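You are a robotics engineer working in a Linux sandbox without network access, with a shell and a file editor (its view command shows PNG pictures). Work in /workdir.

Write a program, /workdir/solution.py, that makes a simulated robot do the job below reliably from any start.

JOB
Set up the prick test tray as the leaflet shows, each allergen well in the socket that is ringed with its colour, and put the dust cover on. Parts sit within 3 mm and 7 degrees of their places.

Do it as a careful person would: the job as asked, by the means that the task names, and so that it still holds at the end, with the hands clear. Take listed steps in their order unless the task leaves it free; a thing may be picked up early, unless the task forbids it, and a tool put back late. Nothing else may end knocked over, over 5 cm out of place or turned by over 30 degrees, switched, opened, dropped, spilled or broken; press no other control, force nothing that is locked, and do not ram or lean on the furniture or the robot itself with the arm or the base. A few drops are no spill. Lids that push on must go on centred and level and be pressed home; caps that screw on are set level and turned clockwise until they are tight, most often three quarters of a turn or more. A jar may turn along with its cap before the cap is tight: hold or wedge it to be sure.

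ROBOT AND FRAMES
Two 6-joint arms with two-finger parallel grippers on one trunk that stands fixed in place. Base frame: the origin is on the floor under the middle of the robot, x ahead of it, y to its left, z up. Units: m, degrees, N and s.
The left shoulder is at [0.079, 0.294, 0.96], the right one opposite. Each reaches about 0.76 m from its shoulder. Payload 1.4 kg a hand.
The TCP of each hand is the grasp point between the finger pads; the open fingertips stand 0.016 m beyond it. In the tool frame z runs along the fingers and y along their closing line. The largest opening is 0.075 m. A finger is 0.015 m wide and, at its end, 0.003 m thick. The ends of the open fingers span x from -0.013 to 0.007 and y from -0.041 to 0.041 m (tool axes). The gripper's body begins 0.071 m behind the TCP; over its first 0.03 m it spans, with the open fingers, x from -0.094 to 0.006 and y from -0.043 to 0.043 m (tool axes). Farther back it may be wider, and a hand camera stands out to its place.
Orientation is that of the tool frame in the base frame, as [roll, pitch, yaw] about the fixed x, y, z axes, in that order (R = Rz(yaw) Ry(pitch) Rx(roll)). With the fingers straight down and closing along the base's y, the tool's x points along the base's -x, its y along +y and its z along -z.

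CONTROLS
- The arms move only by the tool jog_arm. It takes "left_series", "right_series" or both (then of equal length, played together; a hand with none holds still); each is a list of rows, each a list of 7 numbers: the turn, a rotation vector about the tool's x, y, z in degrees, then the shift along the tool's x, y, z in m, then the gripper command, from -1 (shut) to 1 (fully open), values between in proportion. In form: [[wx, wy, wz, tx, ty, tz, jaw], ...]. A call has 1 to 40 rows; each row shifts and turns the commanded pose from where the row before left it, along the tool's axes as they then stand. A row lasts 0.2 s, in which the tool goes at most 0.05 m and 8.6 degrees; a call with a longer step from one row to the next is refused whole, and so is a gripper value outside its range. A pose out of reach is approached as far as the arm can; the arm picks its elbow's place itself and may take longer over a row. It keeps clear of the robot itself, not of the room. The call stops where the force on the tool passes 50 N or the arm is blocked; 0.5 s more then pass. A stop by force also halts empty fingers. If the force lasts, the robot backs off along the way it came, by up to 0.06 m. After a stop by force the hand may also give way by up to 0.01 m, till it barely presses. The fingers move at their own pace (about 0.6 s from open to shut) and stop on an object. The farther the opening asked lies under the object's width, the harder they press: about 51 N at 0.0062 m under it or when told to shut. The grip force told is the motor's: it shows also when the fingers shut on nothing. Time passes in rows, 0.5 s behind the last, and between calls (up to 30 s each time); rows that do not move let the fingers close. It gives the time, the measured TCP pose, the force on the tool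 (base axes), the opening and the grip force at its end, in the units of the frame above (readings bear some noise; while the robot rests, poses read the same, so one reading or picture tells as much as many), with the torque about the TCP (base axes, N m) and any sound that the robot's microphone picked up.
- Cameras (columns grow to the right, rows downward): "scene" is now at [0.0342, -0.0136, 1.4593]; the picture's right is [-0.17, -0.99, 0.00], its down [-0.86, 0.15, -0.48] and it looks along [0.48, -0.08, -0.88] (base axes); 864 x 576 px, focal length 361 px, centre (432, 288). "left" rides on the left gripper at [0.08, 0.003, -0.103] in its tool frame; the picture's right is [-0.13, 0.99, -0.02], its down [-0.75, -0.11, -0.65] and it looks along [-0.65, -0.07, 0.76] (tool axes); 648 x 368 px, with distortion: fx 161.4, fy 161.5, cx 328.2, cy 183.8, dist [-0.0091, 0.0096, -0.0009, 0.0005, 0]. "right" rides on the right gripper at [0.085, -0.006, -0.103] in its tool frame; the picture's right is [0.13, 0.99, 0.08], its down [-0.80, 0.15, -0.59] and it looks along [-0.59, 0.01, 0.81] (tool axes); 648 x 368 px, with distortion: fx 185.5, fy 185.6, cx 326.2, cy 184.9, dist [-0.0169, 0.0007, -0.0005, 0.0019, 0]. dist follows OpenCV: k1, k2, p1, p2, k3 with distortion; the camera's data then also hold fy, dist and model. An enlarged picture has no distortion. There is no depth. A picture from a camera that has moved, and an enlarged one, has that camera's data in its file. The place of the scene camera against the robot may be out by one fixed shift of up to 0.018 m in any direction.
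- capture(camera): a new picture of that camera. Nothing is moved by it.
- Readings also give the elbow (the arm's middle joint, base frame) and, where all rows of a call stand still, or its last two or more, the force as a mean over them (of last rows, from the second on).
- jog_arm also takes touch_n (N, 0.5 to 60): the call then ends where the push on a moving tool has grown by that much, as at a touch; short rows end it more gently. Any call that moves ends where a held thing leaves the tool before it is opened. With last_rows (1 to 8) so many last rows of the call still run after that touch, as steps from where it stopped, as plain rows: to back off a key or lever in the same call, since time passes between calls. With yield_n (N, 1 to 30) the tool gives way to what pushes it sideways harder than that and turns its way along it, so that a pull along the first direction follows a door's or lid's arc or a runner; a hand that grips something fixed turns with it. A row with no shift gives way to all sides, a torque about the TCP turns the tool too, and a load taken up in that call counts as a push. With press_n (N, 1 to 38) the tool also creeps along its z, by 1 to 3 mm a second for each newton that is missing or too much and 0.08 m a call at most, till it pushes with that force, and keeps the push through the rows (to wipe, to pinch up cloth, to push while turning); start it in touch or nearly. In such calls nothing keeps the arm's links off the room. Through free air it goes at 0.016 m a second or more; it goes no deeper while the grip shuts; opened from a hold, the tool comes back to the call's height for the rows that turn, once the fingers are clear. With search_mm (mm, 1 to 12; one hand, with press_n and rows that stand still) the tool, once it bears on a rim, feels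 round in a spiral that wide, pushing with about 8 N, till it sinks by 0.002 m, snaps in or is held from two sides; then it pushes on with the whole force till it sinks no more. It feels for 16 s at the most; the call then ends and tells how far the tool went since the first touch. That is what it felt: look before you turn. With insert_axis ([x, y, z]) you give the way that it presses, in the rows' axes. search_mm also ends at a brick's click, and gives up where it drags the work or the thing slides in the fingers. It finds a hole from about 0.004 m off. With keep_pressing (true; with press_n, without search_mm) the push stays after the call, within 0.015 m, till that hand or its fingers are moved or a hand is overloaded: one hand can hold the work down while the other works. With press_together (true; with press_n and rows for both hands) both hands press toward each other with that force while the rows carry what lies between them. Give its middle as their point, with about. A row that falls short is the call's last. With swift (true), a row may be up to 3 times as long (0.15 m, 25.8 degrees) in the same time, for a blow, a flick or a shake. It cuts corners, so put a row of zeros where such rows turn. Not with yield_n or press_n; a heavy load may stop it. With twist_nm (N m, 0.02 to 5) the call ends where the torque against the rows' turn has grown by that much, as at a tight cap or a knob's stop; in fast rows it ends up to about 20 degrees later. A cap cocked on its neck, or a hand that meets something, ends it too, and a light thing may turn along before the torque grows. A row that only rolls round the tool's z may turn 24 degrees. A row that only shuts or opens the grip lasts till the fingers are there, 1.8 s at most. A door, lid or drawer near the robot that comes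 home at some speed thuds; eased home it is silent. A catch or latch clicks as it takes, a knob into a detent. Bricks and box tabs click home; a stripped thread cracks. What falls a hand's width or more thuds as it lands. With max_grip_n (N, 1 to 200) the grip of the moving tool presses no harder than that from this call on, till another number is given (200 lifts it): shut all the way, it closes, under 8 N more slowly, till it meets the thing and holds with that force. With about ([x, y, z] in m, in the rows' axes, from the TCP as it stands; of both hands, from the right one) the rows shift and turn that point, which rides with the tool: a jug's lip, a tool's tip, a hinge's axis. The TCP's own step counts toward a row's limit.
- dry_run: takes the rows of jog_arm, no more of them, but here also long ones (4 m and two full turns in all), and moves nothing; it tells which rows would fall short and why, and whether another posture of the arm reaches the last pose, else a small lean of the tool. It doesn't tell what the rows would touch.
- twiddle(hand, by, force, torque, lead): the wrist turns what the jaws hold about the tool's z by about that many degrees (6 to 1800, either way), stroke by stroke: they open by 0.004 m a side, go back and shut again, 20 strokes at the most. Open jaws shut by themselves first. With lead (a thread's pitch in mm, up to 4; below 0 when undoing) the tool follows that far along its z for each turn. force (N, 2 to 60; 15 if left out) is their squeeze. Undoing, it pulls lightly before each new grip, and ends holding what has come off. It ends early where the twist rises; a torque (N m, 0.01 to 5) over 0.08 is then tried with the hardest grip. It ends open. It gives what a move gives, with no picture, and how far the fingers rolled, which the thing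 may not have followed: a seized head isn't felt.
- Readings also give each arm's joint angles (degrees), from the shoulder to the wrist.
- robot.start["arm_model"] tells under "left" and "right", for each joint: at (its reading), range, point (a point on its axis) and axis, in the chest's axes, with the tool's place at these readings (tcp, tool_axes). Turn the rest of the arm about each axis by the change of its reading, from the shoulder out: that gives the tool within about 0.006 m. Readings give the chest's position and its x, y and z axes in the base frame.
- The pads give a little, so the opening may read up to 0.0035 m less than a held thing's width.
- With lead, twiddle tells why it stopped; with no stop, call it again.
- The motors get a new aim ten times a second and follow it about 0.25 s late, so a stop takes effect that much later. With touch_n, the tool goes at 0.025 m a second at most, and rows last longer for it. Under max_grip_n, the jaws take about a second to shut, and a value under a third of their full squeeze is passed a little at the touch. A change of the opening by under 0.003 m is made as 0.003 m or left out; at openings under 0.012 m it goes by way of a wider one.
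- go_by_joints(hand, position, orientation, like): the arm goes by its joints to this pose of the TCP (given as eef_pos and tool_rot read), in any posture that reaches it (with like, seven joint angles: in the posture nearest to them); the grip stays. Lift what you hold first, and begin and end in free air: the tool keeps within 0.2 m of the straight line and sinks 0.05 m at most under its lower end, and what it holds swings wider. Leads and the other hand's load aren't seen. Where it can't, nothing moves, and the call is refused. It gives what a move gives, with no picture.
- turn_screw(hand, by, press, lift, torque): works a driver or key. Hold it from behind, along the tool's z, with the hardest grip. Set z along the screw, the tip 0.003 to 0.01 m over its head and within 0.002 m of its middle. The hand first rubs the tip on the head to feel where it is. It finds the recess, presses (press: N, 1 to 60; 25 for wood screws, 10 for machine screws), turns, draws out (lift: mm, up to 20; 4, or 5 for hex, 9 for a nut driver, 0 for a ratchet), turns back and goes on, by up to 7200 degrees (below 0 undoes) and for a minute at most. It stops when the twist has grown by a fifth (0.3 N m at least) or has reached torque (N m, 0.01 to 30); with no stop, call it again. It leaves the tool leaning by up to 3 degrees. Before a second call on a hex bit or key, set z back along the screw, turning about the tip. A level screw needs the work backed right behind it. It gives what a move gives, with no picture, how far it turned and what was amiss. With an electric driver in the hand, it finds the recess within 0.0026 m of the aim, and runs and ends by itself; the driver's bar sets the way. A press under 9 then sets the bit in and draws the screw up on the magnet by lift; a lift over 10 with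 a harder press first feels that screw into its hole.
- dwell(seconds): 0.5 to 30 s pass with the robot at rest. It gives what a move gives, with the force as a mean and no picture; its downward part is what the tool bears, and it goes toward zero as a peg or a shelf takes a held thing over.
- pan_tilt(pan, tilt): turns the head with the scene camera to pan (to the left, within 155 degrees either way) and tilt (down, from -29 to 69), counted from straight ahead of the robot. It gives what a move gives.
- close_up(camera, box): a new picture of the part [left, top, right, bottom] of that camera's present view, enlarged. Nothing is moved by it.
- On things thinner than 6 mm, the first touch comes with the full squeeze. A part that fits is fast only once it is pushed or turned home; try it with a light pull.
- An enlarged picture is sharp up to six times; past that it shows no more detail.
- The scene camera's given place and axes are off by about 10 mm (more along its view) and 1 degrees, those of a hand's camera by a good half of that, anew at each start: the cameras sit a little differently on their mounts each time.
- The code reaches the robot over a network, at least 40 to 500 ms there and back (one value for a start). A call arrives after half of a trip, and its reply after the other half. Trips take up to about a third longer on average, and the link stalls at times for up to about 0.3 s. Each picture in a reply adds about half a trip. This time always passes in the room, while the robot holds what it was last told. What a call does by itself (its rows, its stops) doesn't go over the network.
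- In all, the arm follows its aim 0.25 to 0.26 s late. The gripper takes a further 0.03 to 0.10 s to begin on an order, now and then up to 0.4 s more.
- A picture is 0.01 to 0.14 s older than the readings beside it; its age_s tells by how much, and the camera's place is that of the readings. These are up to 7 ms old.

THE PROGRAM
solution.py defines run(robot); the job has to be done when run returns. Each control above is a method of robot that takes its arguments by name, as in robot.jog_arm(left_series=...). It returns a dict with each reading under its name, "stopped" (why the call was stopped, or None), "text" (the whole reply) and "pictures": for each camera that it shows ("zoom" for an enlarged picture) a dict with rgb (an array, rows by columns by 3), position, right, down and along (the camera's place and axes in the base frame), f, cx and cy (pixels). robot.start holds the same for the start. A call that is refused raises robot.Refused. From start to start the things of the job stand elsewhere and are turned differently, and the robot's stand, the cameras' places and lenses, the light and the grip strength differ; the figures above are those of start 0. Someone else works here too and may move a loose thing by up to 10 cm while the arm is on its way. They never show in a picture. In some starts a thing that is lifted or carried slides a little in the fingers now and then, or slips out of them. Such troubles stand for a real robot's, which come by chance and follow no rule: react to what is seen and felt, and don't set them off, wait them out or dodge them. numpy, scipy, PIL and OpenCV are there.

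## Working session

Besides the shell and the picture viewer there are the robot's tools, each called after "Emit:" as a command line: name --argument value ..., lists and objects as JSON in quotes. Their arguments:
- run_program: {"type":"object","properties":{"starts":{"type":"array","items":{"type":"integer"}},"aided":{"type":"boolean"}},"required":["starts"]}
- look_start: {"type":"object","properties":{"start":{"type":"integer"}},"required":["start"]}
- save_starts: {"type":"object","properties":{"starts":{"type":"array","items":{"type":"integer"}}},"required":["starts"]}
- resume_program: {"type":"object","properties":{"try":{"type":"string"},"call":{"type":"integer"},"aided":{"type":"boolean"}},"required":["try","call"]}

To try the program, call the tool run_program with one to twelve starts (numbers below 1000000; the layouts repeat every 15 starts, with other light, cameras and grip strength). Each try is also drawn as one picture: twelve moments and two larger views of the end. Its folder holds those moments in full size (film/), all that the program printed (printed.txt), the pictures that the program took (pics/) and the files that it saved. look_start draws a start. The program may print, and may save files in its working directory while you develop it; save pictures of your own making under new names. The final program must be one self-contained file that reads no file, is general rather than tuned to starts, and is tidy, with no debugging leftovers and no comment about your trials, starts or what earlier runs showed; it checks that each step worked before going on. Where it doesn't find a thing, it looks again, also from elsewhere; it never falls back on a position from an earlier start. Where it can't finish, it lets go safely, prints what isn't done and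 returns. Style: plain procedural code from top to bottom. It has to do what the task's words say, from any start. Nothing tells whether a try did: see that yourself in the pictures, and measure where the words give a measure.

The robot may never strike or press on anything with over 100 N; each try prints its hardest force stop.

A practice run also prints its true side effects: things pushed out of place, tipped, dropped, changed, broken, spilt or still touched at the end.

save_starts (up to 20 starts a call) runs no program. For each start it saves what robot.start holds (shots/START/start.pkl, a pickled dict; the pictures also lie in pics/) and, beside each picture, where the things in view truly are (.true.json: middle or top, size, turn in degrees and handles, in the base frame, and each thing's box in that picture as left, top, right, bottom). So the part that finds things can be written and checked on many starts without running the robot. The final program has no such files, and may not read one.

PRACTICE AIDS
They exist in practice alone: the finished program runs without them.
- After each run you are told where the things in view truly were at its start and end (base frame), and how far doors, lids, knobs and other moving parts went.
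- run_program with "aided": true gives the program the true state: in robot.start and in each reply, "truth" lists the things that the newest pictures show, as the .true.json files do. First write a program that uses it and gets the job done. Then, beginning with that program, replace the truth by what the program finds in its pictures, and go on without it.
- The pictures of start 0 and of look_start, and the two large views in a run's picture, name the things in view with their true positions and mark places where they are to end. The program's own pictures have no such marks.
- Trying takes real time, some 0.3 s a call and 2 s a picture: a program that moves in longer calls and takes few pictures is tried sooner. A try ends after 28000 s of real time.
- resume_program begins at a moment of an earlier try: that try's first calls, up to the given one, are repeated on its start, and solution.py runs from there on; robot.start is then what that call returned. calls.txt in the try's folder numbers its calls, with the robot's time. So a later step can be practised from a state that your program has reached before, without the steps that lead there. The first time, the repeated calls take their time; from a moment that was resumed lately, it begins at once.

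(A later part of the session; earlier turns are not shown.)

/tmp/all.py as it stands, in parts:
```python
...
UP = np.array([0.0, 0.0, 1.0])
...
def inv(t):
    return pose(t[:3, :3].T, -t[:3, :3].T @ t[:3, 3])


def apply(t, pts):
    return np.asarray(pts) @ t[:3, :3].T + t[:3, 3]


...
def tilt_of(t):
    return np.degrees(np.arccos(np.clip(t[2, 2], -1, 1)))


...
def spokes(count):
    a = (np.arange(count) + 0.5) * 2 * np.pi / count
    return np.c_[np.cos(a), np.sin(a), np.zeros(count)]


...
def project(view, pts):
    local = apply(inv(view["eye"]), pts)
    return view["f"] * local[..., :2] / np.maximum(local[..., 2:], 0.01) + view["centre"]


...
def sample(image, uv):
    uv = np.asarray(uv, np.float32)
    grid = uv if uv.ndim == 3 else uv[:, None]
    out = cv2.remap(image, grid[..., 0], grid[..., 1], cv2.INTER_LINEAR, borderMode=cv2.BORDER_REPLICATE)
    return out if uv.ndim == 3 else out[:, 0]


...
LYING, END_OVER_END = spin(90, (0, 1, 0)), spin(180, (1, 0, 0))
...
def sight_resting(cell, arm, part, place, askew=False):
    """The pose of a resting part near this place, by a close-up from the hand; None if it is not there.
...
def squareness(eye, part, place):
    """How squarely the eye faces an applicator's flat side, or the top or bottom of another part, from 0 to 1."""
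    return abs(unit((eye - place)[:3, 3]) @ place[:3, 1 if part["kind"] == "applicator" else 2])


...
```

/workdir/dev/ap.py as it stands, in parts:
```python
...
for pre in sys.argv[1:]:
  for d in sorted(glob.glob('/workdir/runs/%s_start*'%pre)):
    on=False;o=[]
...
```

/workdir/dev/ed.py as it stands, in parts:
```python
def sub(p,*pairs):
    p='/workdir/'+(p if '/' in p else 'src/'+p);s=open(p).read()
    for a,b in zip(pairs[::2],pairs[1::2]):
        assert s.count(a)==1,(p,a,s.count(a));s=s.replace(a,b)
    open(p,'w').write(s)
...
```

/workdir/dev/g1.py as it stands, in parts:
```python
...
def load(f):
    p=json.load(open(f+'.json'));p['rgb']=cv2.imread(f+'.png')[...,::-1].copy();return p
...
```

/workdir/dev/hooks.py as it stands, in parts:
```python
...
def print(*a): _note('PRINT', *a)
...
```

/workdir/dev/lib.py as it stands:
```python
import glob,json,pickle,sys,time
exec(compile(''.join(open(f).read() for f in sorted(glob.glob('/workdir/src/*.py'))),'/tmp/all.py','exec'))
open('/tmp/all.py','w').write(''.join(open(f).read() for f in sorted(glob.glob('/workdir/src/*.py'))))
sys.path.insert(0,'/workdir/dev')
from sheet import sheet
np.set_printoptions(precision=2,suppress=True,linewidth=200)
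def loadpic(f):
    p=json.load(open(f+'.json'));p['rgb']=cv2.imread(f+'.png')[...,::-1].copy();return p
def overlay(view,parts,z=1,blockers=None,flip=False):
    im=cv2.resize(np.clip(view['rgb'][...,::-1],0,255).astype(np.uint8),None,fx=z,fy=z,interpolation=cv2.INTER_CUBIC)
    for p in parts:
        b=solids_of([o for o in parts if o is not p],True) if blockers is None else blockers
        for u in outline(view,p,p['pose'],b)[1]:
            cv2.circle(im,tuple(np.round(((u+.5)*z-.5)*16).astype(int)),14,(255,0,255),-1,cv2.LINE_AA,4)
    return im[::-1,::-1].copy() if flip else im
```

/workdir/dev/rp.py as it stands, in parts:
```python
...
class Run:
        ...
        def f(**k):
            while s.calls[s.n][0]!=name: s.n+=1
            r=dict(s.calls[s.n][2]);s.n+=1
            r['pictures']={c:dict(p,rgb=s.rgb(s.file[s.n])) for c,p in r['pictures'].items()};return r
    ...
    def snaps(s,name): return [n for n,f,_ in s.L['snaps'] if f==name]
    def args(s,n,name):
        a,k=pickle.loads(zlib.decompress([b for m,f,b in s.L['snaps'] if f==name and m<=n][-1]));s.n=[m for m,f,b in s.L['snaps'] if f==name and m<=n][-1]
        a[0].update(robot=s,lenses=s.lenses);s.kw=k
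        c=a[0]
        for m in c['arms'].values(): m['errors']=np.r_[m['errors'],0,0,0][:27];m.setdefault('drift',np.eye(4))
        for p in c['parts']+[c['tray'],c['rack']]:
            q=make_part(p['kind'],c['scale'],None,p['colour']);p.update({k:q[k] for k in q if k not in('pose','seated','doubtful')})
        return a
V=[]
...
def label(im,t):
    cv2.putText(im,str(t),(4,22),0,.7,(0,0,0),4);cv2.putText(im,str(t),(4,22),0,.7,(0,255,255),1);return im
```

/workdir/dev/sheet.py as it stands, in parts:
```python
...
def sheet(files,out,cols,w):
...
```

```bash
cd /workdir; cat src/75_sight.py src/85_find.py; cat dev/show.py
```

```text
# ---------------------------------------------------------------- looking from close by

# The turns about z, y and x by which a part that has fallen may lie askew.
ASKEW = dict(well=(range(0, 360, 18), [0], [4, 25, 45, 60, 75, 90, 105, 120, 135, 155, 176]),
             plate=(range(-24, 25, 4), [-6, 0, 6], [-14, -7, 0, 7, 14]),
             applicator=(range(0, 360, 15), [-25, 0, 25], [0, 20, 45, 70, 90, 110]),
             cover=(range(-24, 25, 4), [-6, 0, 6], [-21, -14, -7, 0, 7, 14, 21]))
ASKEW_REACH = 0.045
# How squarely a small part has to be seen; outside this range, sockets and straight edges can pass for it.
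TELLING = dict(well=(0.3, 0.9), applicator=(0.3, 1))


def hand_blockers(cell, arm, *without):
    return hand_solids(arm, arm["gap"], true_tool(arm)) + solids_of(known_parts(cell, *without), opaque=True)


def tray_drift(cell, arm, view, part, place):
    """The small move from the tray's known pose to where the view shows it, behind the part at this place."""
    base, (least, swing) = assembly(cell), (0.3, 0.15) if part["kind"] == "cover" else (0.47, 0.6)
    blockers = hand_solids(arm, arm["gap"], true_tool(arm)) + solids_of([dict(part, pose=place)], opaque=True)
    last = arm["drift"] @ base["pose"]
    found, score = locate([view], base, [last], blockers, 0.008, [0.15, 0.15, swing, 3, 3, 1.5])
    if score < least + 0.12:
        guesses = [shift(*place[:3, 3] + step) @ spin(yaw) @ shift(*-place[:3, 3]) @ last
                   for yaw in (0, -4, 4, -8, 8) for step in itertools.product((0, -0.006, 0.006), repeat=3)]
        other, rival = locate([view], base, guesses, blockers, 0.008, [0.15, 0.15, 0.6, 3, 3, 1.5])
        found, score = (other, rival) if rival > score + 0.08 else (found, score)
    moved = np.linalg.norm(corners_of(base, found) - corners_of(base), axis=1).max()
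    cell["tray"]["doubtful"] = score < least or moved > 7 * MM
    if score < least:
        raise Mishap("the tray is not where it was")
    arm["drift"] = found @ inv(base["pose"])
    return arm["drift"]


def sight_resting(cell, arm, part, place, askew=False):
    """The pose of a resting part near this place, by a close-up from the hand; None if it is not there.

    With askew, it may be farther off and turned any way."""
    kind, reach = part["kind"], ASKEW_REACH if askew else 0.02
    view, blockers = hand_view(cell, arm, corners_of(part, place), reach), hand_blockers(cell, arm, part)
    lean, fallen = 6 if askew or tilt_of(place) > 1 else 0.5, askew or tilt_of(place) > 12
    view = teal_only(cell, view, part) if kind == "applicator" and fallen else view
    turns = [spin(k * SEARCH[kind]["yaw"] * 0.7) @ place for k in (0, -1, 1)]
    turns += [place @ END_OVER_END] * (kind == "well")
    starts = list(itertools.islice(likely_poses(cell, view, part, place, turns, blockers, 0.02, MM), 6))
    if askew:
        starts += itertools.islice(askew_poses(cell, view, part, place, blockers), 24)
    slack, fits = [lean, lean, 0.1 if kind == "well" and lean < 1 else 10, 8, 8, 5], []
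    for start in starts:
        start = refine([view], part, start, blockers, slack, reach=2.5 * SEARCH[kind]["grain"] * MM)[0]
        found, score, colour = judged(view, part, start, blockers, slack)
        shown, whole = (len(visible_edges(part, found, view["eye"][:3, 3], solids)[0]) for solids in (blockers, []))
        if askew:
            score *= min(2 * shown / whole, 1) * (1 if telling(view["eye"], part, found) else 0.75)
        if kind != "well" or -0.005 < found[2, 3] - floor_under(cell, found[:3, 3]) < 0.04:
            fits.append((found, score, colour))
    best = max(fits, key=lambda fit: likeness(cell, part, fit), default=None)
    if best is None or likeness(cell, part, best) < (0.45 if askew else 0.35):
        return None
    found = best[0]
    if kind == "well" and squareness(view["eye"], part, found) > 0.3:
        return open_end_up(view, part, found)
    return found @ END_OVER_END if kind == "well" and found[:, 2] @ place[:, 2] < 0 else found


def likely_poses(cell, view, part, place, turns, blockers, reach, grain):
    """Poses near this place, turned in one of these ways, at which the view may show the part; likeliest first."""
    guesses = [at_height(view, pose(t[:3, :3], place[:3, 3]), place[2, 3] + k * 0.28 * reach)
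               for t in turns for k in (0, -1, 1)]
    return (t for t in slide(view, part, guesses, blockers, reach, grain, 3) if not is_another(cell, view, part, t))


def askew_poses(cell, view, part, place, blockers):
    """Likely poses of a part that has fallen. Those of a well differ from each other and show its colour."""
    well, grain, given = part["kind"] == "well", SEARCH[part["kind"]]["grain"] * MM, []
    turns = [spin(heading(place[:, 0]) + yaw) @ spin(pitch, (0, 1, 0)) @ spin(roll, (1, 0, 0))
             for yaw, pitch, roll in itertools.product(*ASKEW[part["kind"]])]
    for found in likely_poses(cell, view, part, place, turns, [] if well else blockers, ASKEW_REACH, grain):
        level = at_height(view, found, place[2, 3])
        colour, even = well_colour(view, part, found, []) if well else (None, 1)
        if likeness(cell, part, (found, 0.3 * even, colour)) > 0.02 and not any(
                well and np.linalg.norm((level - t)[:3, 3]) < 6 * MM and level[:, 2] @ t[:, 2] > 0.92 for t in given):
            given.append(level)
            yield found


def telling(eye, part, place):
    low, high = TELLING.get(part["kind"], (0, 1))
    return low <= squareness(eye, part, place) <= high


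def squareness(eye, part, place):
    """How squarely the eye faces an applicator's flat side, or the top or bottom of another part, from 0 to 1."""
    return abs(unit((eye - place)[:3, 3]) @ place[:3, 1 if part["kind"] == "applicator" else 2])


def open_end_up(view, part, place):
    """The well's pose with z toward its open end. That end shows a dark bore, the other is all of one shade."""
    far, near = sorted([place, place @ END_OVER_END], key=lambda t: (inv(t) @ view["eye"])[2, 3])
    rings = (np.multiply.outer([3.4, 4.4, 5.5, 6.6], spokes(24)) + 19 * UP) * part["mm"]
    shades = np.log(sample(view["rgb"], project(view, apply(near, rings))).sum(2) + 10)
    return near if np.median(np.ptp(shades, axis=0)) > 0.3 else far


def sight_hold(cell, arm, target):
    """Measures how the part lies in the fingers. Gives the close-up, which also shows the target."""
    part, tool = arm["held"], true_tool(arm)
    view = hand_view(cell, arm, np.vstack([corners_of(part, t) for t in (tool @ arm["hold"], target)]), 0.02)
    blockers = hand_blockers(cell, arm, part)
    place, score = refine([view], part, tool @ arm["hold"], blockers, [1, 1.5, 1, 1, 0.7, 1], tool[:3, :3])
    widest = 24 if score > 0.5 else 60
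    guesses = [tool @ shift(*PAD) @ spin(a, (0, 1, 0)) @ shift(*-PAD) @ arm["hold"]
               for a in range(-widest, widest + 1, 4)]
    slid, rival = locate([view], part, guesses, blockers, 0.012, [3, 8, 3, 4, 1.5, 4], tool[:3, :3])
    place = slid if rival > score + 0.07 else place
    arm["hold"] = inv(tool) @ place
    return view


def sight_seated(cell, arm, part, seat):
    """Whether a close-up shows the part down in this seat, rather than off its middle or caught above it."""
    view, blockers = hand_view(cell, arm, corners_of(part, seat), 0.03), hand_blockers(cell, arm, part)
    drift = tray_drift(cell, arm, view, part, seat)
    place, score = refine([view], part, drift @ seat, blockers, [2, 2, 3, 1, 1, 0.4])
    raised = [shift(0, 0, z) @ drift @ seat for z in (0, 0.007, 0.014)]
    other, rival = locate([view], part, raised, blockers, 0.008, [3, 3, 3, 1, 1, 3])
    place, score = (other, rival) if rival > score + 0.1 else (place, score)
    miss = corners_of(part, place) - corners_of(part, drift @ seat)
    good = score > 0.45 and np.linalg.norm(miss.mean(0)[:2]) < 2.2 * MM and np.abs(miss[:, 2]).max() < 4 * MM
    if good and tilt_of(open_end_up(view, part, place) if part["kind"] == "well" else place) < 6:
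        part.update(pose=inv(drift) @ place, seated=True, doubtful=False)
    return part["seated"]


# ---------------------------------------------------------------- finding a part that is not as expected

# Places in the mat's frame round which the hands' cameras search, in millimetres.
LOOKOUTS = [(-110, 260), (110, 260), (110, 10), (-110, 10), (110, -240), (-110, -240)]


def look_at(cell, part, place, heights_over):
    """Takes a hand to where its camera has a clear view of the part at this pose. Gives that arm, or None."""
    pts, (low, high) = corners_of(part, place), heights_over
    top = np.r_[place[:2, 3], pts[:, 2].max()]
    draws = cell["chance"].uniform((-150, -15, -0.7 * high, -0.6 * high, low), (150, 45, 0.5 * high, 0.6 * high, high),
                                   (800, 5))
    tools = np.array([tool_pose(yaw, lean, top + pos) for yaw, lean, *pos in draws])
    heights, others = height_map(cell, known_parts(cell), 0.045), solids_of(known_parts(cell, part))
    options = [(np.inf, None, None)]
    for arm in cell["arms"].values():
        good = tools[sees(arm, tools, pts)]
        for tool, cost in zip(good, tool_costs(cell, arm, good, arm["gap"], heights)):
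            eye = tool @ arm["eye"]
            away = (eye - place)[:3, 3]
            cost += 20 * (hidden(eye[:3, 3], pts, others, -MM).mean() + np.linalg.norm(away)) - 6 * unit(away)[2]
            cost += np.interp(squareness(eye, part, place), [0, 0.6, 0.75, 1], [5, 0, 0, 5 * (part["kind"] in TELLING)])
            options.append((cost + arm["parked"], arm, tool))
    _, arm, tool = min(options, key=lambda option: option[0])
    if arm:
        hover_over(cell, arm, tool, 0)
    return arm


def inspect(cell, part, place):
    """Whether a close look finds the part near this place. Notes how it lies, or that it sits in its seat.

    Small parts are easily mistaken, so two looks in a row have to agree on them."""
    for _ in range(4):
        part["pose"] = before = place
        arm = look_at(cell, part, before, (0.05, 0.12))
        part["pose"], place = None, arm and sight_resting(cell, arm, part, before, askew=True)
        if place is None:
            return False
        agreed = np.linalg.norm((place - before)[:3, 3]) < 0.015 and abs(place[:, 2] @ before[:, 2]) > 0.93
        if part["kind"] not in TELLING or agreed and telling(true_tool(arm) @ arm["eye"], part, place):
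            break
    else:
        return False
    sunk = floor_under(cell, place[:3, 3]) + RESTS[part["kind"]][-1][1] * part["mm"] - place[2, 3]
    part.update(pose=shift(0, 0, sunk if 0 < sunk < 0.008 and tilt_of(place) > 45 else 0) @ place, doubtful=False)
    for seat in seats_of(cell, part):
        if np.linalg.norm((seat - place)[:3, 3]) < 0.012 and tilt_of(place) < 12:
            sight_seated(cell, arm, part, seat)
    return True


def searches(cell, part):
    """Views from above, each with its area: by the scene camera, ever wider, and then by the hands' cameras."""
    for border in (0.08, 0.2):
        yield overview(cell, border)
    for x, y in LOOKOUTS:
        middle = cell["mat"]["pose"] @ shift(x * MM, y * MM, 0)
        arm = look_at(cell, part, middle, (0.17, 0.22))
        if arm:
            area = area_round(middle[None, :3, 3], 0.15)
            yield mosaic(cell, arm["side"], true_tool(arm) @ arm["eye"], arm["balance"], area, 0.16), area


def find(cell, part):
    """Whether the part is found, where it was last believed to be or at a promising place in one of the searches."""
    if part["pose"] is not None and inspect(cell, part, part["pose"]):
        return True
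    tried = []
    for view, area in searches(cell, part):
        finds = [(promise(cell, part, fit), fit[0]) for fit in candidates(cell, view, part["kind"], area)
                 if all(np.linalg.norm((fit[0] - t)[:2, 3]) > 0.015 for t in tried)]
        for worth, place in sorted(finds, key=lambda item: -item[0])[:2]:
            if worth > 0.33:
                tried.append(place)
                if inspect(cell, part, place):
                    return True
    return False
# show.py run n1 n2 ... : overlay (last fit) for sight_* whose picture is call n ; n suffixed r = raw picture
from rp import *
R=Run(sys.argv[1]);ims=[]
for w in sys.argv[2:]:
    if '_' in w: R=Run(w);continue
    n=int(w.rstrip('r'))
    if w.endswith('r'): ims.append(label(np.ascontiguousarray(cv2.resize(R.rgb(R.file[n]),(648,368))[...,::-1]),n));continue
    name=[f for m,f,_ in R.L['snaps'] if m<n and f.startswith('sight')][-1];a,k=R.args(n-1,name),R.kw;cell,arm=a[:2];V.clear()
    try: r=getattr(lib,name)(*a,**k)
    except Mishap: r=None
    v=V[0];T=true_tool(arm)
    if name=='sight_hold': ps=[dict(arm['held'],pose=T@arm['hold'])]
    elif name=='sight_resting': ps=[dict(a[2],pose=a[3] if r is None else r)]
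    else: ps=[dict(a[2],pose=arm['drift']@(a[2]['pose'] if r else a[3]))]
    ims.append(label(overlay(v,ps,1),n))
sheet(ims,'/tmp/a.png',2 if len(ims)<5 else 3,560 if len(ims)<5 else 460)
```

```bash
cd /workdir/dev; cat > o1.py <<'E'
# o1.py RUN n.. : bore test crops
from rp import *
out=[]
_o=lib.open_end_up
def oe(view,part,place):
    far, near = sorted([place, place @ END_OVER_END], key=lambda t: (inv(t) @ view["eye"])[2, 3])
    rings = (np.multiply.outer([3.4, 4.4, 5.5, 6.6], spokes(24)) + 19 * UP) * part["mm"]
    px=project(view, apply(near, rings));shades = np.log(sample(view["rgb"], px).sum(2) + 10)
    c=px.reshape(-1,2).mean(0);h=np.ptp(px.reshape(-1,2),axis=0).max()*1.1
    M=np.array([[110/h,0,110-c[0]*110/h],[0,110/h,110-c[1]*110/h]]);im=cv2.warpAffine(np.ascontiguousarray(view['rgb'][...,::-1]).astype(np.float32),M,(220,220))
    im=np.clip(im*min(130/im[70:150,70:150].mean(),3),0,255).astype(np.uint8)
    for p in px[[0,3],::2].reshape(-1,2): cv2.circle(im,tuple(int(v) for v in M@np.r_[p,1]),1,(0,255,0),-1)
    out.append((im,np.median(np.ptp(shades,axis=0)),squareness(view['eye'],part,place),part['colour'],shades,tilt_of(place)))
    return _o(view,part,place)
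lib.open_end_up=oe
def one(R,n):
    name=[f for m,f,_ in R.L['snaps'] if m<n and f.startswith('sight')][-1];a,k=R.args(n-1,name),R.kw;out.clear();V.clear()
    try: getattr(lib,name)(*a,**k)
    except Mishap: pass
    return out[-1] if out else None
if __name__=='__main__':
    R=Run(sys.argv[1]);ims=[]
    for w in sys.argv[2:]:
        o=one(R,int(w))
        if o: ims.append(label(o[0],'%s %.2f s%.2f'%(w,o[1],o[2])))
    sheet(ims,'/tmp/a.png',5,220)
E
python3 o1.py 026_start101 369 375 380 386 401 406 412 424 428 443
```

```text
(no output)
```

View /tmp/a.png

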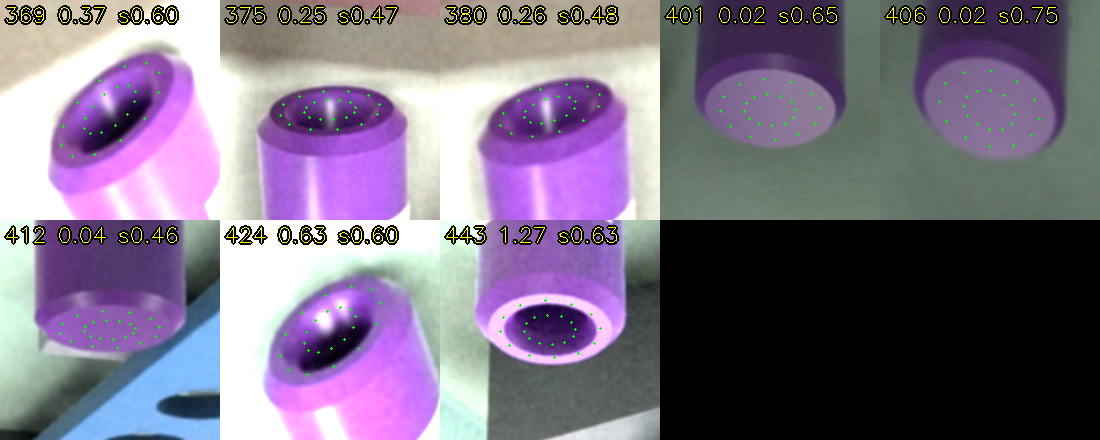

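```bash
cd /workdir/dev; cat > o2.py <<'E'
from o1 import *
res=[]
for d in sorted(sum([glob.glob('/workdir/runs/%s_start*'%p) for p in sys.argv[2:]],[])):
    try: R=Run(os.path.basename(d))
    except Exception as e: print(d,e);continue
    for n in R.snaps('sight_resting'):
        a=R.args(n,'sight_resting')
        if a[2]['kind']!='well' or (tilt_of(a[3])<30 and a[2]['colour'] not in ('black','white')): continue
        if len(a)>4: a=a[:4]
        out.clear();V.clear()
        try: lib.sight_resting(*a)
        except Exception as e: continue
        if out: res.append((d[-12:].replace('_start','/').strip('/s')+':%d'%(n+1),)+out[-1])
pickle.dump(res,open('/tmp/o%s.pkl'%sys.argv[1],'wb'));print(len(res))
E
(timeout 560 python3 o2.py 1 026 021 023 & timeout 560 python3 o2.py 2 025 024 019; wait)
```

```text
141
172
```

```bash
cd /workdir/dev; cat > q.py <<'E'
from rp import *
res=pickle.load(open('/tmp/o1.pkl','rb'))+pickle.load(open('/tmp/o2.pkl','rb'))
res.sort(key=lambda r:r[2])
v=np.array([r[2] for r in res]);print(np.histogram(v,[0,.03,.06,.09,.12,.15,.2,.25,.3,.4,.6,1,5]))
sel=[r for r in res if 0.045<r[2]<0.42][:40]
def lab(im,t):
    cv2.putText(im,t,(2,16),0,.55,(0,0,0),4);cv2.putText(im,t,(2,16),0,.55,(0,255,255),1);return im
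sheet([lab(r[1],'%.2f s%.2f t%d'%(r[2],r[3],r[6])) for r in sel],'/tmp/a.png',8,170)
E
python3 q.py
```

```text
(array([23, 42, 16,  9,  4,  6,  4,  6, 16, 26, 74, 87]), array([0.  , 0.03, 0.06, 0.09, 0.12, 0.15, 0.2 , 0.25, 0.3 , 0.4 , 0.6 , 1.  , 5.  ]))
```

View /tmp/a.png

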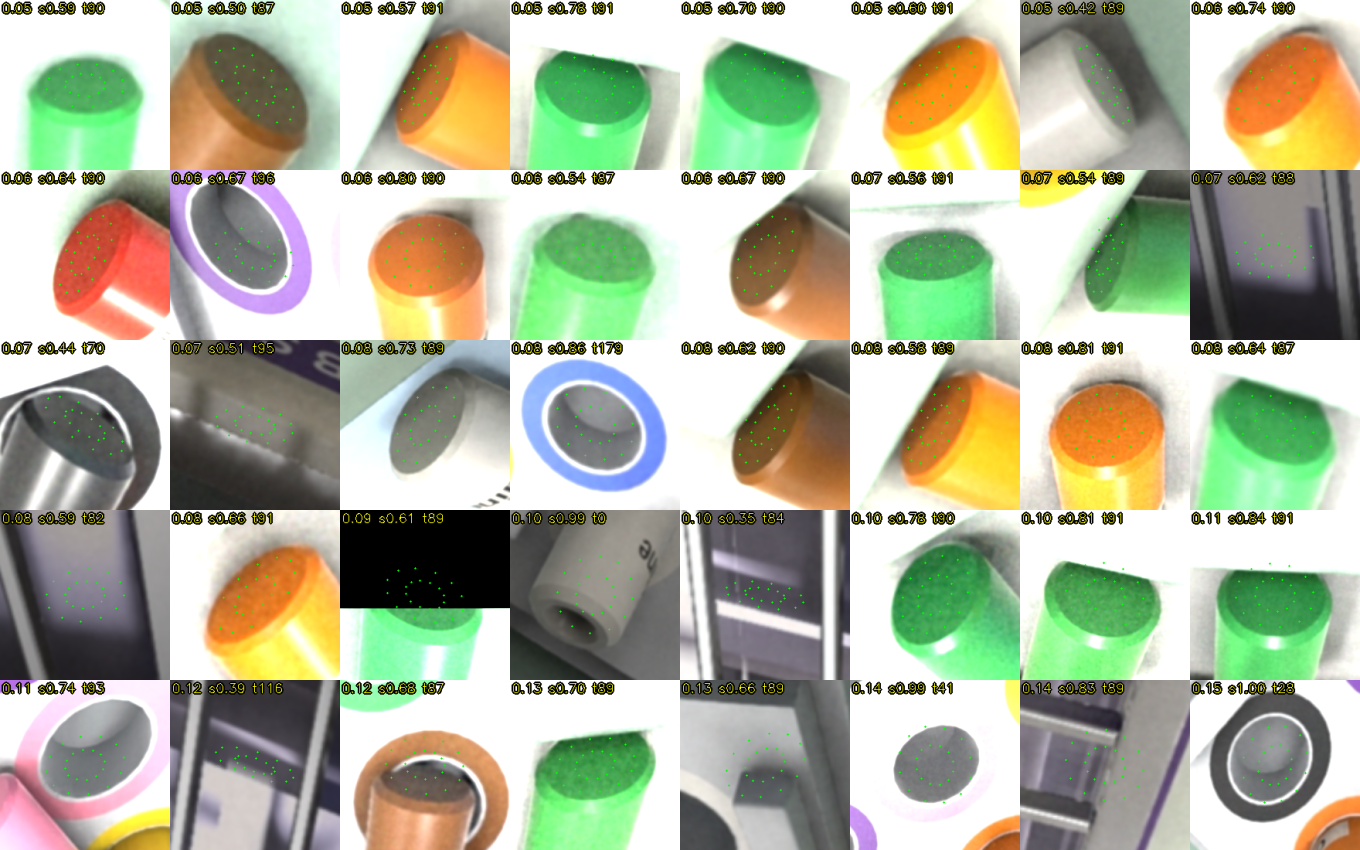

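```bash
cd /workdir/dev; sed -i 's/0.045<r\[2\]<0.42\]\[:40\]/0.15<r[2]<0.4][:32]/' q.py; python3 q.py >/dev/null
```

```text
(no output)
```

View /tmp/a.png

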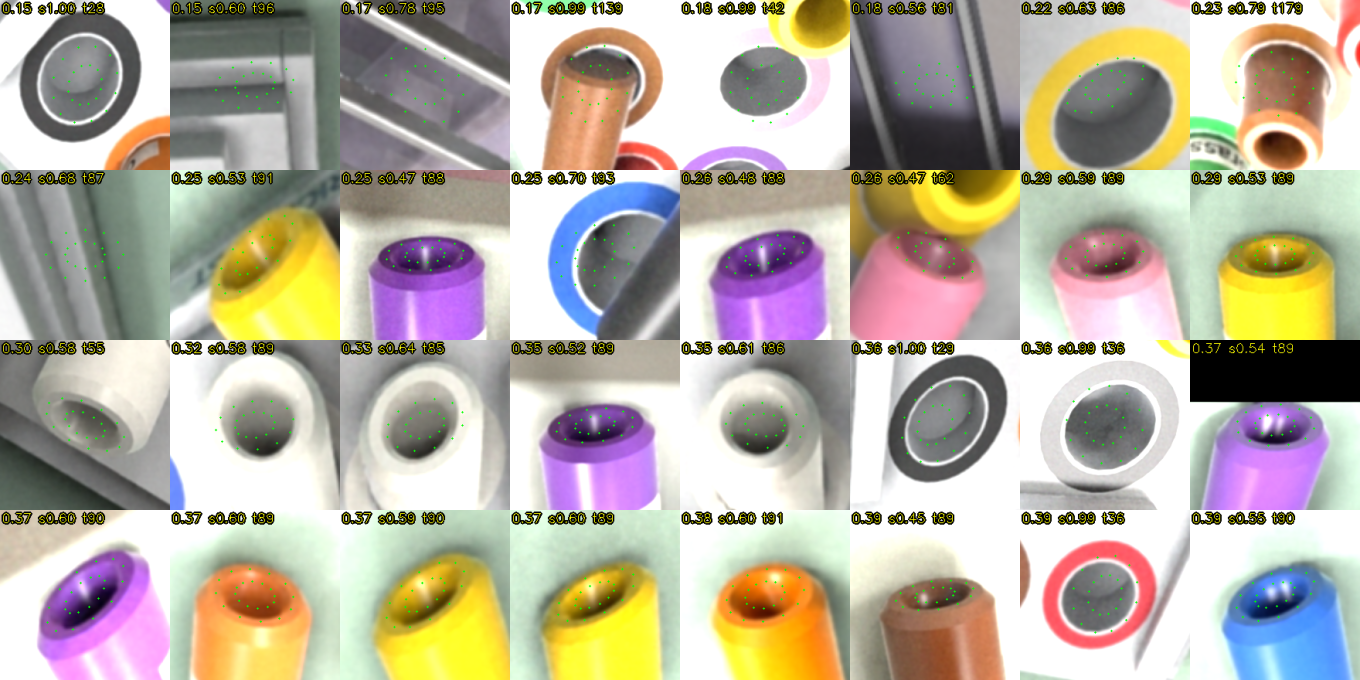

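```bash
cd /workdir/dev; python3 - <<'E'
from ed import *
sub('75_sight.py','np.median(np.ptp(shades, axis=0)) > 0.3 else','np.median(np.ptp(shades, axis=0)) > 0.18 else')
E
cat > q.py <<'E'
import pickle
for run,side,ns in [('026_start110','right',[286,287,312,313]),('026_start111','left',[132,133,134,136]),('025_start80','right',[190,191])]:
    L=pickle.load(open('/workdir/runs/%s/log.pkl'%run,'rb'))
    for n in ns:
        name,k,r=L['calls'][n-1]
        if r and 'left_eef_pos' in r: print(run[-3:],n,name,r[side+'_eef_pos'],r[side+'_tool_rot'],r[side+'_joint angles'],len(k.get(side+'_series',[])), r[('left' if side=='right' else 'right')+'_eef_pos'])
E
python3 q.py; sh fl.sh 026_start110 280 325 130 | grep -v "hold\|grip"; sh fl.sh 026_start111 124 140 130; cat ../src/42_room.py
```

```text
110 287 jog_arm [0.2061, 0.0557, 0.8118] [174.6, 22.2, -109.2] [65.0, 25.2, 0.0, 114.5, 18.6, 82.5, -5.3] 14 [0.2705, 0.4188, 0.9999]
110 313 jog_arm [0.199, 0.0881, 0.8142] [175.1, 2.3, -110.4] [68.4, 46.1, 0.0, 78.0, 53.8, 85.0, -1.2] 13 [0.2699, 0.4182, 0.9988]
111 132 jog_arm [0.3486, 0.2439, 0.788] [169.9, -18.6, -88.7] [-6.9, 32.0, 0.0, 118.1, 42.3, 72.8, 80.9] 6 [0.2709, -0.4191, 0.9985]
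111 133 jog_arm [0.3244, -0.0809, 0.8702] [177.7, 55.6, 177.2] [68.3, 30.8, 0.0, 101.7, 19.2, 140.1, 53.4] 29 [0.2709, -0.4191, 0.9985]
111 134 jog_arm [0.3241, -0.083, 0.8455] [178.6, 56.1, 177.5] [68.4, 33.4, 0.0, 104.4, 12.7, 140.1, 52.6] 14 [0.2709, -0.4191, 0.9985]
111 136 jog_arm [0.3297, -0.0802, 0.8396] [176.7, 55.8, 117.0] [53.6, 23.8, 0.0, 128.9, -28.5, 85.5, -5.3] 15 [0.2709, -0.4191, 0.9985]
t80 190 jog_arm [0.3081, 0.186, 0.8249] [178.8, -35.0, 133.0] [49.1, 65.4, 0.0, 52.2, 56.8, 55.4, 98.3] 6 [0.271, 0.4204, 0.9979]
t80 191 jog_arm [0.2913, 0.1993, 0.8653] [167.7, 50.5, -153.3] [69.3, 36.4, 0.0, 96.0, -0.7, 110.8, 27.5] 21 [0.271, 0.4204, 0.9979]
 282 seated tray=0.85 well=0.76 [0.1 -0. 0. 0.7 -0.2 0. ]
 282 == yellow right 83/20>60/20 w18 c0.1 0.16 t=704
 286 resting well=0.83 [-2.4 0.9 3.4 0.3 0.6 -10.5]
 287 PRINT yellow well: the hand was stopped: out of reach
 292 INSPECT well=0.82 [0.6 0.4 6. 0.9 1.4 -12.5] right [217.6 56.2 770. ] t1 
 292 == yellow left -95/19>-71/20 w18 c0.1 0.16 t=726
 298 resting well=0.61 [-10.6 24.7 -8.1 8.1 -4.3 -0.9]
 298 PRINT yellow well: it does not lie as it was seen
 303 INSPECT well=0.83 [-10.3 27. -3.6 -2.4 0.7 -142.5] left [207.3 83.2 766.4] t0 
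 306 INSPECT well=0.87 [1.7 2.2 2.4 -0.9 0.7 17.1] left [209. 85.4 768.7] t1 
 306 == yellow right 71/-1>-60/0 w18 c0.1 0.16 t=771
 312 resting well=0.79 [-2.2 0.3 -0.4 1.6 -0.5 -0. ]
 313 PRINT yellow well: the hand was stopped: out of reach
 318 INSPECT well=0.83 [-2.2 -0.9 1.1 2.1 -0.1 -17.1] right [206.8 84.6 769.8] t1 
 318 == yellow left 60/-29>-143/-30 w18 c1.3 0.16 t=808
 324 resting well=0.85 [2.6 -0.6 -1.8 0.7 -2.6 11. ]
 126 resting well=0.82 [0.2 -1.3 -1.9 1.6 10.8 0.1]
 131 grip 17.70 F [1.2 3.3 7.7]
 134 PRINT green well: the hand was stopped: out of reach
 135 REFUSED go_by_joints it found no way there; nothing moved
 135 PRINT green well: it found no way there; nothing moved
 135 == green left held>-59/56 w18 c0.0 stopover t13 7.29 t=338
 138 hold well=0.74 dhold [2.5 0.3 -0. 0.1 -2.3 -0.1]


# ---------------------------------------------------------------- room for the hand

# Cross sections in the tool frame: z, x from and to, y from and to. A finger's y counts from its pad.
FINGER = np.array([(16, -3.5, 7, 0, 3), (-12, -28, 7, 0, 8), (-39, -55, 7, 0, 19), (-50, -94, 7, 0, 23),
                   (-62, -94, 7, 0, 25)])
PALM = np.array([(-62, -96, 7, -45, 45), (-88, -96, 7, -45, 45), (-100, -75, -13, -31, 31),
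                 (-200, -75, -13, -31, 31)])
# The robot's stand, and the x and z of the corner round it that an arm, by its own readings, refuses to enter.
STAND, STAND_BERTH = (-0.1, 0, 0.255, 0.5, 0, 0.92), (0.164, 0.87)
MAP_CORNER, MAP_CELL, MAP_SHAPE = np.array([-0.05, -0.75]), 1.5 * MM, (660, 1000)
MARGINS = np.array([0, 1.5, 3, 4.5, 7.5, 12, 18, 27]) * MM


def hand_pieces(arm, gap):
    """The hand as convex pieces, each given by its two end sections, in millimetres; the camera comes last."""
    finger = FINGER + np.array([0, 0, 0, 1, 1]) * gap / MM / 2
    x, y, z = apply(arm["eye"], (0, 0, -12 * MM)) / MM
    camera = np.array([(z + dz, x - 13, x + 13, y - 12, y + 12) for dz in (13, -13)])
    return [ends for body in (finger, finger * (1, 1, 1, -1, -1), PALM, camera) for ends in zip(body, body[1:])]


def hand_solids(arm, gap, tool):
    """The pieces of the hand that can hide things from its camera."""
    corners = [[(x, y, s[0]) for s in ends for x in s[1:3] for y in s[3:]] for ends in hand_pieces(arm, gap)[:-1]]
    return [placed(planes_of(np.array(c) * MM), tool) for c in corners]


def hand_points(arm, gap):
    pts = []
    for a, b in hand_pieces(arm, gap):
        spacing = np.interp(a[0], (-100, -62, -12, 16), (22, 14, 11, 5))
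        for z, x0, x1, y0, y1 in np.linspace(a, b, int((a[0] - b[0]) / spacing) + 2):
            xs, ys = (np.linspace(p, q, int(abs(q - p) / spacing) + 2) for p, q in ((x0, x1), (y0, y1)))
            pts += [(x, y, z) for x in xs for y in (y0, y1)] + [(x, y, z) for x in (x0, x1) for y in ys]
    return np.unique(np.round(pts, 2), axis=0) * MM


def surface_points(part):
    return np.vstack([part["edges"][::3, :3], *part["corners"]])


def map_cells(pts):
    return np.clip(((pts[..., :2] - MAP_CORNER) / MAP_CELL + 0.5).astype(np.int32), 0, np.array(MAP_SHAPE) - 1)


def height_map(cell, parts, blanket=0.0):
    """For each margin, how high a point must be to keep it from bench, leaflet, stand and the given parts.

    blanket: the height to be kept free over the whole bench, for things not yet known."""
    mat = cell["mat"]
    grid = np.dstack(np.indices(MAP_SHAPE)) * MAP_CELL + MAP_CORNER - mat["pose"][:2, 3]
    back, left = np.moveaxis(grid @ mat["pose"][:2, :2] / mat["mm"], -1, 0)
    leaflet = np.clip(1.8 * (back - np.where(left < 270, cell["leaflet"], 250)) * mat["mm"], 0, 0.35)
    height = (mat["pose"][2, 3] - MAT_THICKNESS + np.maximum(leaflet, blanket)).astype(np.float32)
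    blocks = [apply(part["pose"], corners) for part in [mat, *parts] for corners in part["corners"]]
    for corners in blocks + [block_corners(*STAND)]:
        hull = cv2.convexHull(np.ascontiguousarray(map_cells(corners)[:, ::-1], np.int32))
        height = np.maximum(height, cv2.fillConvexPoly(np.zeros_like(height), hull, corners[:, 2].max()))
    layers = [height]
    for growth in np.diff(MARGINS).tolist():
        width = 2 * round(growth / MAP_CELL) + 1
        layers.append(cv2.dilate(layers[-1], cv2.getStructuringElement(cv2.MORPH_ELLIPSE, (width, width))) + growth)
    return np.dstack(layers)


def swept(poses, pts):
    """The points as they lie at each of the poses."""
    return pts @ np.swapaxes(poses[..., :3, :3], -1, -2) + poses[..., None, :3, 3]


def lacking_height(heights, pts):
    """For each set of points and each margin, how far the set would have to rise to keep that margin."""
    cells = map_cells(pts)
    return (heights[cells[..., 0], cells[..., 1]] - pts[..., 2:].astype(np.float32)).max(-2)


def clearance(heights, pts):
    """How many of the margins each set of points keeps; none where it touches something."""
    return (lacking_height(heights, pts) < 0).sum(-1)
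```

```bash
cd /workdir/dev; cat > q.py <<'E'
import pickle,glob,numpy as np
np.set_printoptions(suppress=True,precision=3,linewidth=200)
ok=[];bad=[]
for d in sorted(glob.glob('/workdir/runs/02[1-6]_start*')):
    try: L=pickle.load(open(d+'/log.pkl','rb'))
    except Exception: continue
    for i,(n,k,r) in enumerate(L['calls']):
        for s in ('left','right'):
            if r and s+'_series' in k:
                q=r[s+'_joint angles'];row=[q[0],q[1],q[3],q[4],q[5],q[6],*r[s+'_eef_pos']]
                if "robot's body" in r['text']: bad.append(row)
                elif q[0]>60: ok.append(row)
ok=np.array(ok);bad=np.array(bad);print(len(ok),len(bad));print(bad[np.argsort(bad[:,0])])
print(np.histogram(ok[:,0],range(60,90,3)))
o=ok[ok[:,0]>69];print(o[np.unique((o[:,:3]/6).round(),axis=0,return_index=True)[1]][:25])
E
python3 q.py; cat probe_body.py | head -30; cat body.py | head -30
```

```text
749 4
[[ 65.     25.2   114.5    18.6    82.5    -5.3     0.206   0.056   0.812]
 [ 68.4    46.1    78.     53.8    85.     -1.2     0.199   0.088   0.814]
 [ 68.4    33.4   104.4    12.7   140.1    52.6     0.324  -0.083   0.846]
 [ 69.3    36.4    96.     -0.7   110.8    27.5     0.291   0.199   0.865]]
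(array([284, 227,  97, 127,  12,   0,   2,   0,   0]), array([60, 63, 66, 69, 72, 75, 78, 81, 84, 87]))
[[ 70.4   -13.3   120.5    39.     93.8     5.6     0.17    0.012   0.978]
 [ 70.8   -13.4   125.     34.5    93.9     5.9     0.167   0.013   0.958]
 [ 70.2    13.8   101.4    33.4   109.     26.3     0.236   0.083   0.943]
 [ 70.1    13.9   105.     28.9   108.2    25.8     0.234   0.084   0.927]
 [ 70.8    23.1    80.5    38.2    86.1    -5.7     0.214  -0.165   0.987]
 [ 71.3    23.4    84.8    34.     86.3    -5.1     0.21   -0.165   0.966]
 [ 71.     28.2    72.9    46.5    91.3     1.8     0.221  -0.161   0.978]
 [ 71.4    28.2    77.2    42.     91.5     1.9     0.219  -0.163   0.959]
 [ 69.2    31.8    91.3     8.8   110.7    27.4     0.291   0.198   0.914]
 [ 74.     34.     67.7    66.8   111.1    68.3     0.206  -0.129   0.946]
 [ 69.3    39.9    85.     23.5    83.5   -11.8     0.233   0.184   0.844]
 [ 70.7    48.3    67.7    36.3    78.5   -22.7     0.223   0.214   0.85 ]
 [ 71.3    49.6    69.5    32.8    78.    -22.5     0.217   0.219   0.833]
 [ 71.6    56.1    53.5    41.9   139.     62.6     0.336  -0.213   0.885]
 [ 70.4    51.8    65.5    38.1    72.9   -32.8     0.216   0.216   0.831]
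 [ 70.4    54.3    69.8    30.6    72.6   -32.8     0.215   0.218   0.794]
 [ 72.1    52.     75.3    23.     82.8   -11.8     0.214   0.219   0.792]
 [ 71.5    60.4    43.5    43.6    90.7    -0.1     0.25    0.262   0.863]
 [ 71.5    60.6    46.9    40.     90.7     0.2     0.251   0.262   0.847]
 [ 71.3    61.2    55.2    30.5    90.5     0.5     0.251   0.26    0.807]
 [ 72.1    57.4    61.4    31.4   139.4    62.2     0.333  -0.214   0.843]
 [ 71.8    63.6    48.4    26.1    88.1     1.9     0.252   0.304   0.833]
 [ 73.1    66.1    53.4    19.2    95.9    11.7     0.251   0.301   0.789]
 [ 70.3    64.8    57.3    34.9   138.6    60.5     0.343  -0.195   0.789]
 [ 70.7    63.9    63.4    55.3   134.7   -81.      0.356   0.098   0.814]]


def run(robot):
    import pickle
    arm = make_arm(robot.start, 'right'); cell = dict(robot=robot)
    home = link_frames(arm, np.radians([45., 30, 80, 50, 0, 0]))[-1]
    set_aim(cell, arm, home); rng = np.random.default_rng(1); out = []
    while len(out) < 700:
        q = np.radians(rng.uniform((35, 0, 35, -30, -65, -100), (85, 75, 140, 85, 65, 100)))
        t = link_frames(arm, q)[-1]
        if not (0.16 < t[0, 3] < 0.5 and 0.77 < t[2, 3] < 0.9 and t[2, 2] < -0.5 and t[1, 3] < .3): continue
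        m = inv(home) @ t
        try: r = robot.dry_run(right_series=[[float(v) for v in (*np.degrees(turn_vec(m)), *m[:3, 3], 0)]])['text']
        except robot.Refused as e: r = 'REF' + str(e)
        out.append((q, t, r))
    pickle.dump((arm, out), open('body.pkl', 'wb')); print(out[0][2][:200])
from lib import *
import re,collections
arm,out=pickle.load(open('/workdir/runs/020_start0/body.pkl','rb'))
why=[(re.search(r'row 1: ([^;]*)',r) or [0,'ok'])[1] for q,t,r in out];print(collections.Counter(why))
Q=np.array([q for q,t,r in out]);bad=np.array(['body' in w for w in why]);ok=np.array([w=='ok' for w in why])
F=link_frames(arm,Q);D=np.degrees(Q)
print('bad az',np.sort(D[bad,0]).round()[:25]);print('ok az',np.sort(D[ok,0]).round()[-15:])
im=np.full((420,1200,3),255,np.uint8)
for i in range(len(Q)):
    c=(0,0,255) if bad[i] else (0,160,0) if ok[i] else (200,200,200)
    cv2.circle(im,(int((D[i,0]-33)*7.5),int(410-D[i,1]*5)),2,c,-1)
    w=F[3][i,:3,3];cv2.circle(im,(int(400+(w[0]-.05)*1000),int(410-(w[1]+.2)*900)),2,c,-1)
    w=F[5][i,:3,3];cv2.circle(im,(int(800+(w[0]-.12)*1000),int(410-(D[i,0]-33)*7.5)),2,c,-1)
cv2.imwrite('/tmp/a.png',im)
use=bad|ok;T=F[5]
P=dict(tcp=T[:,:3,3],cam=(T@arm['mount'])[:,:3,3],wrist=F[3][:,:3,3],fore=F[2][:,:3,3],elbow=F[1][:,:3,3])
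H=swept(T,hand_points(arm,.075));P['hand']=H[np.arange(len(H)),H[...,0].argmin(1)]
for k,p in P.items():
    e=[(((p[:,0]<x)!=bad)[use].sum(),round(x,3)) for x in np.arange(.05,.3,.005)];print(k,min(e))
p=P['hand']
for i in np.flatnonzero(bad)[np.argsort(-p[bad,0])][:14]: print('bad',p[i].round(3),P['tcp'][i].round(2),P['cam'][i].round(2),D[i].round())
for i in np.flatnonzero(ok)[np.argsort(p[ok,0])][:8]: print('ok',p[i].round(3),P['tcp'][i].round(2),P['cam'][i].round(2),D[i].round())
print('====')
res=sorted((int(((((H[...,0]<X)&(abs(H[...,1])<Y)&(H[...,2]<Z)).any(1))!=bad)[use].sum()),round(X,3),Y,round(Z,2)) for X in np.arange(.13,.18,.005) for Y in (.1,.15,.2,.3) for Z in np.arange(.8,1,.02));print(np.array(res[:3]).tolist())
low=np.where(H[...,2]<.92,H[...,0],1).min(1);print(np.sort(low[bad])[-12:]*1000)
for i in np.flatnonzero(bad&(low>.17)): print(D[i].round(),P['tcp'][i].round(2))
for d,n in(('018_start5',306),('019_start6',167),('019_start9',109)):
    r=pickle.load(open('/workdir/runs/%s/log.pkl'%d,'rb'))['calls'][n-1][2];take_readings(arm,r);h=apply(arm['read'],hand_points(arm,arm['gap']));h=h[h[:,2]<.92];print(d,h[h[:,0].argmin()]*1000,(arm['read']@arm['mount'])[:3,3]*1000)
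```

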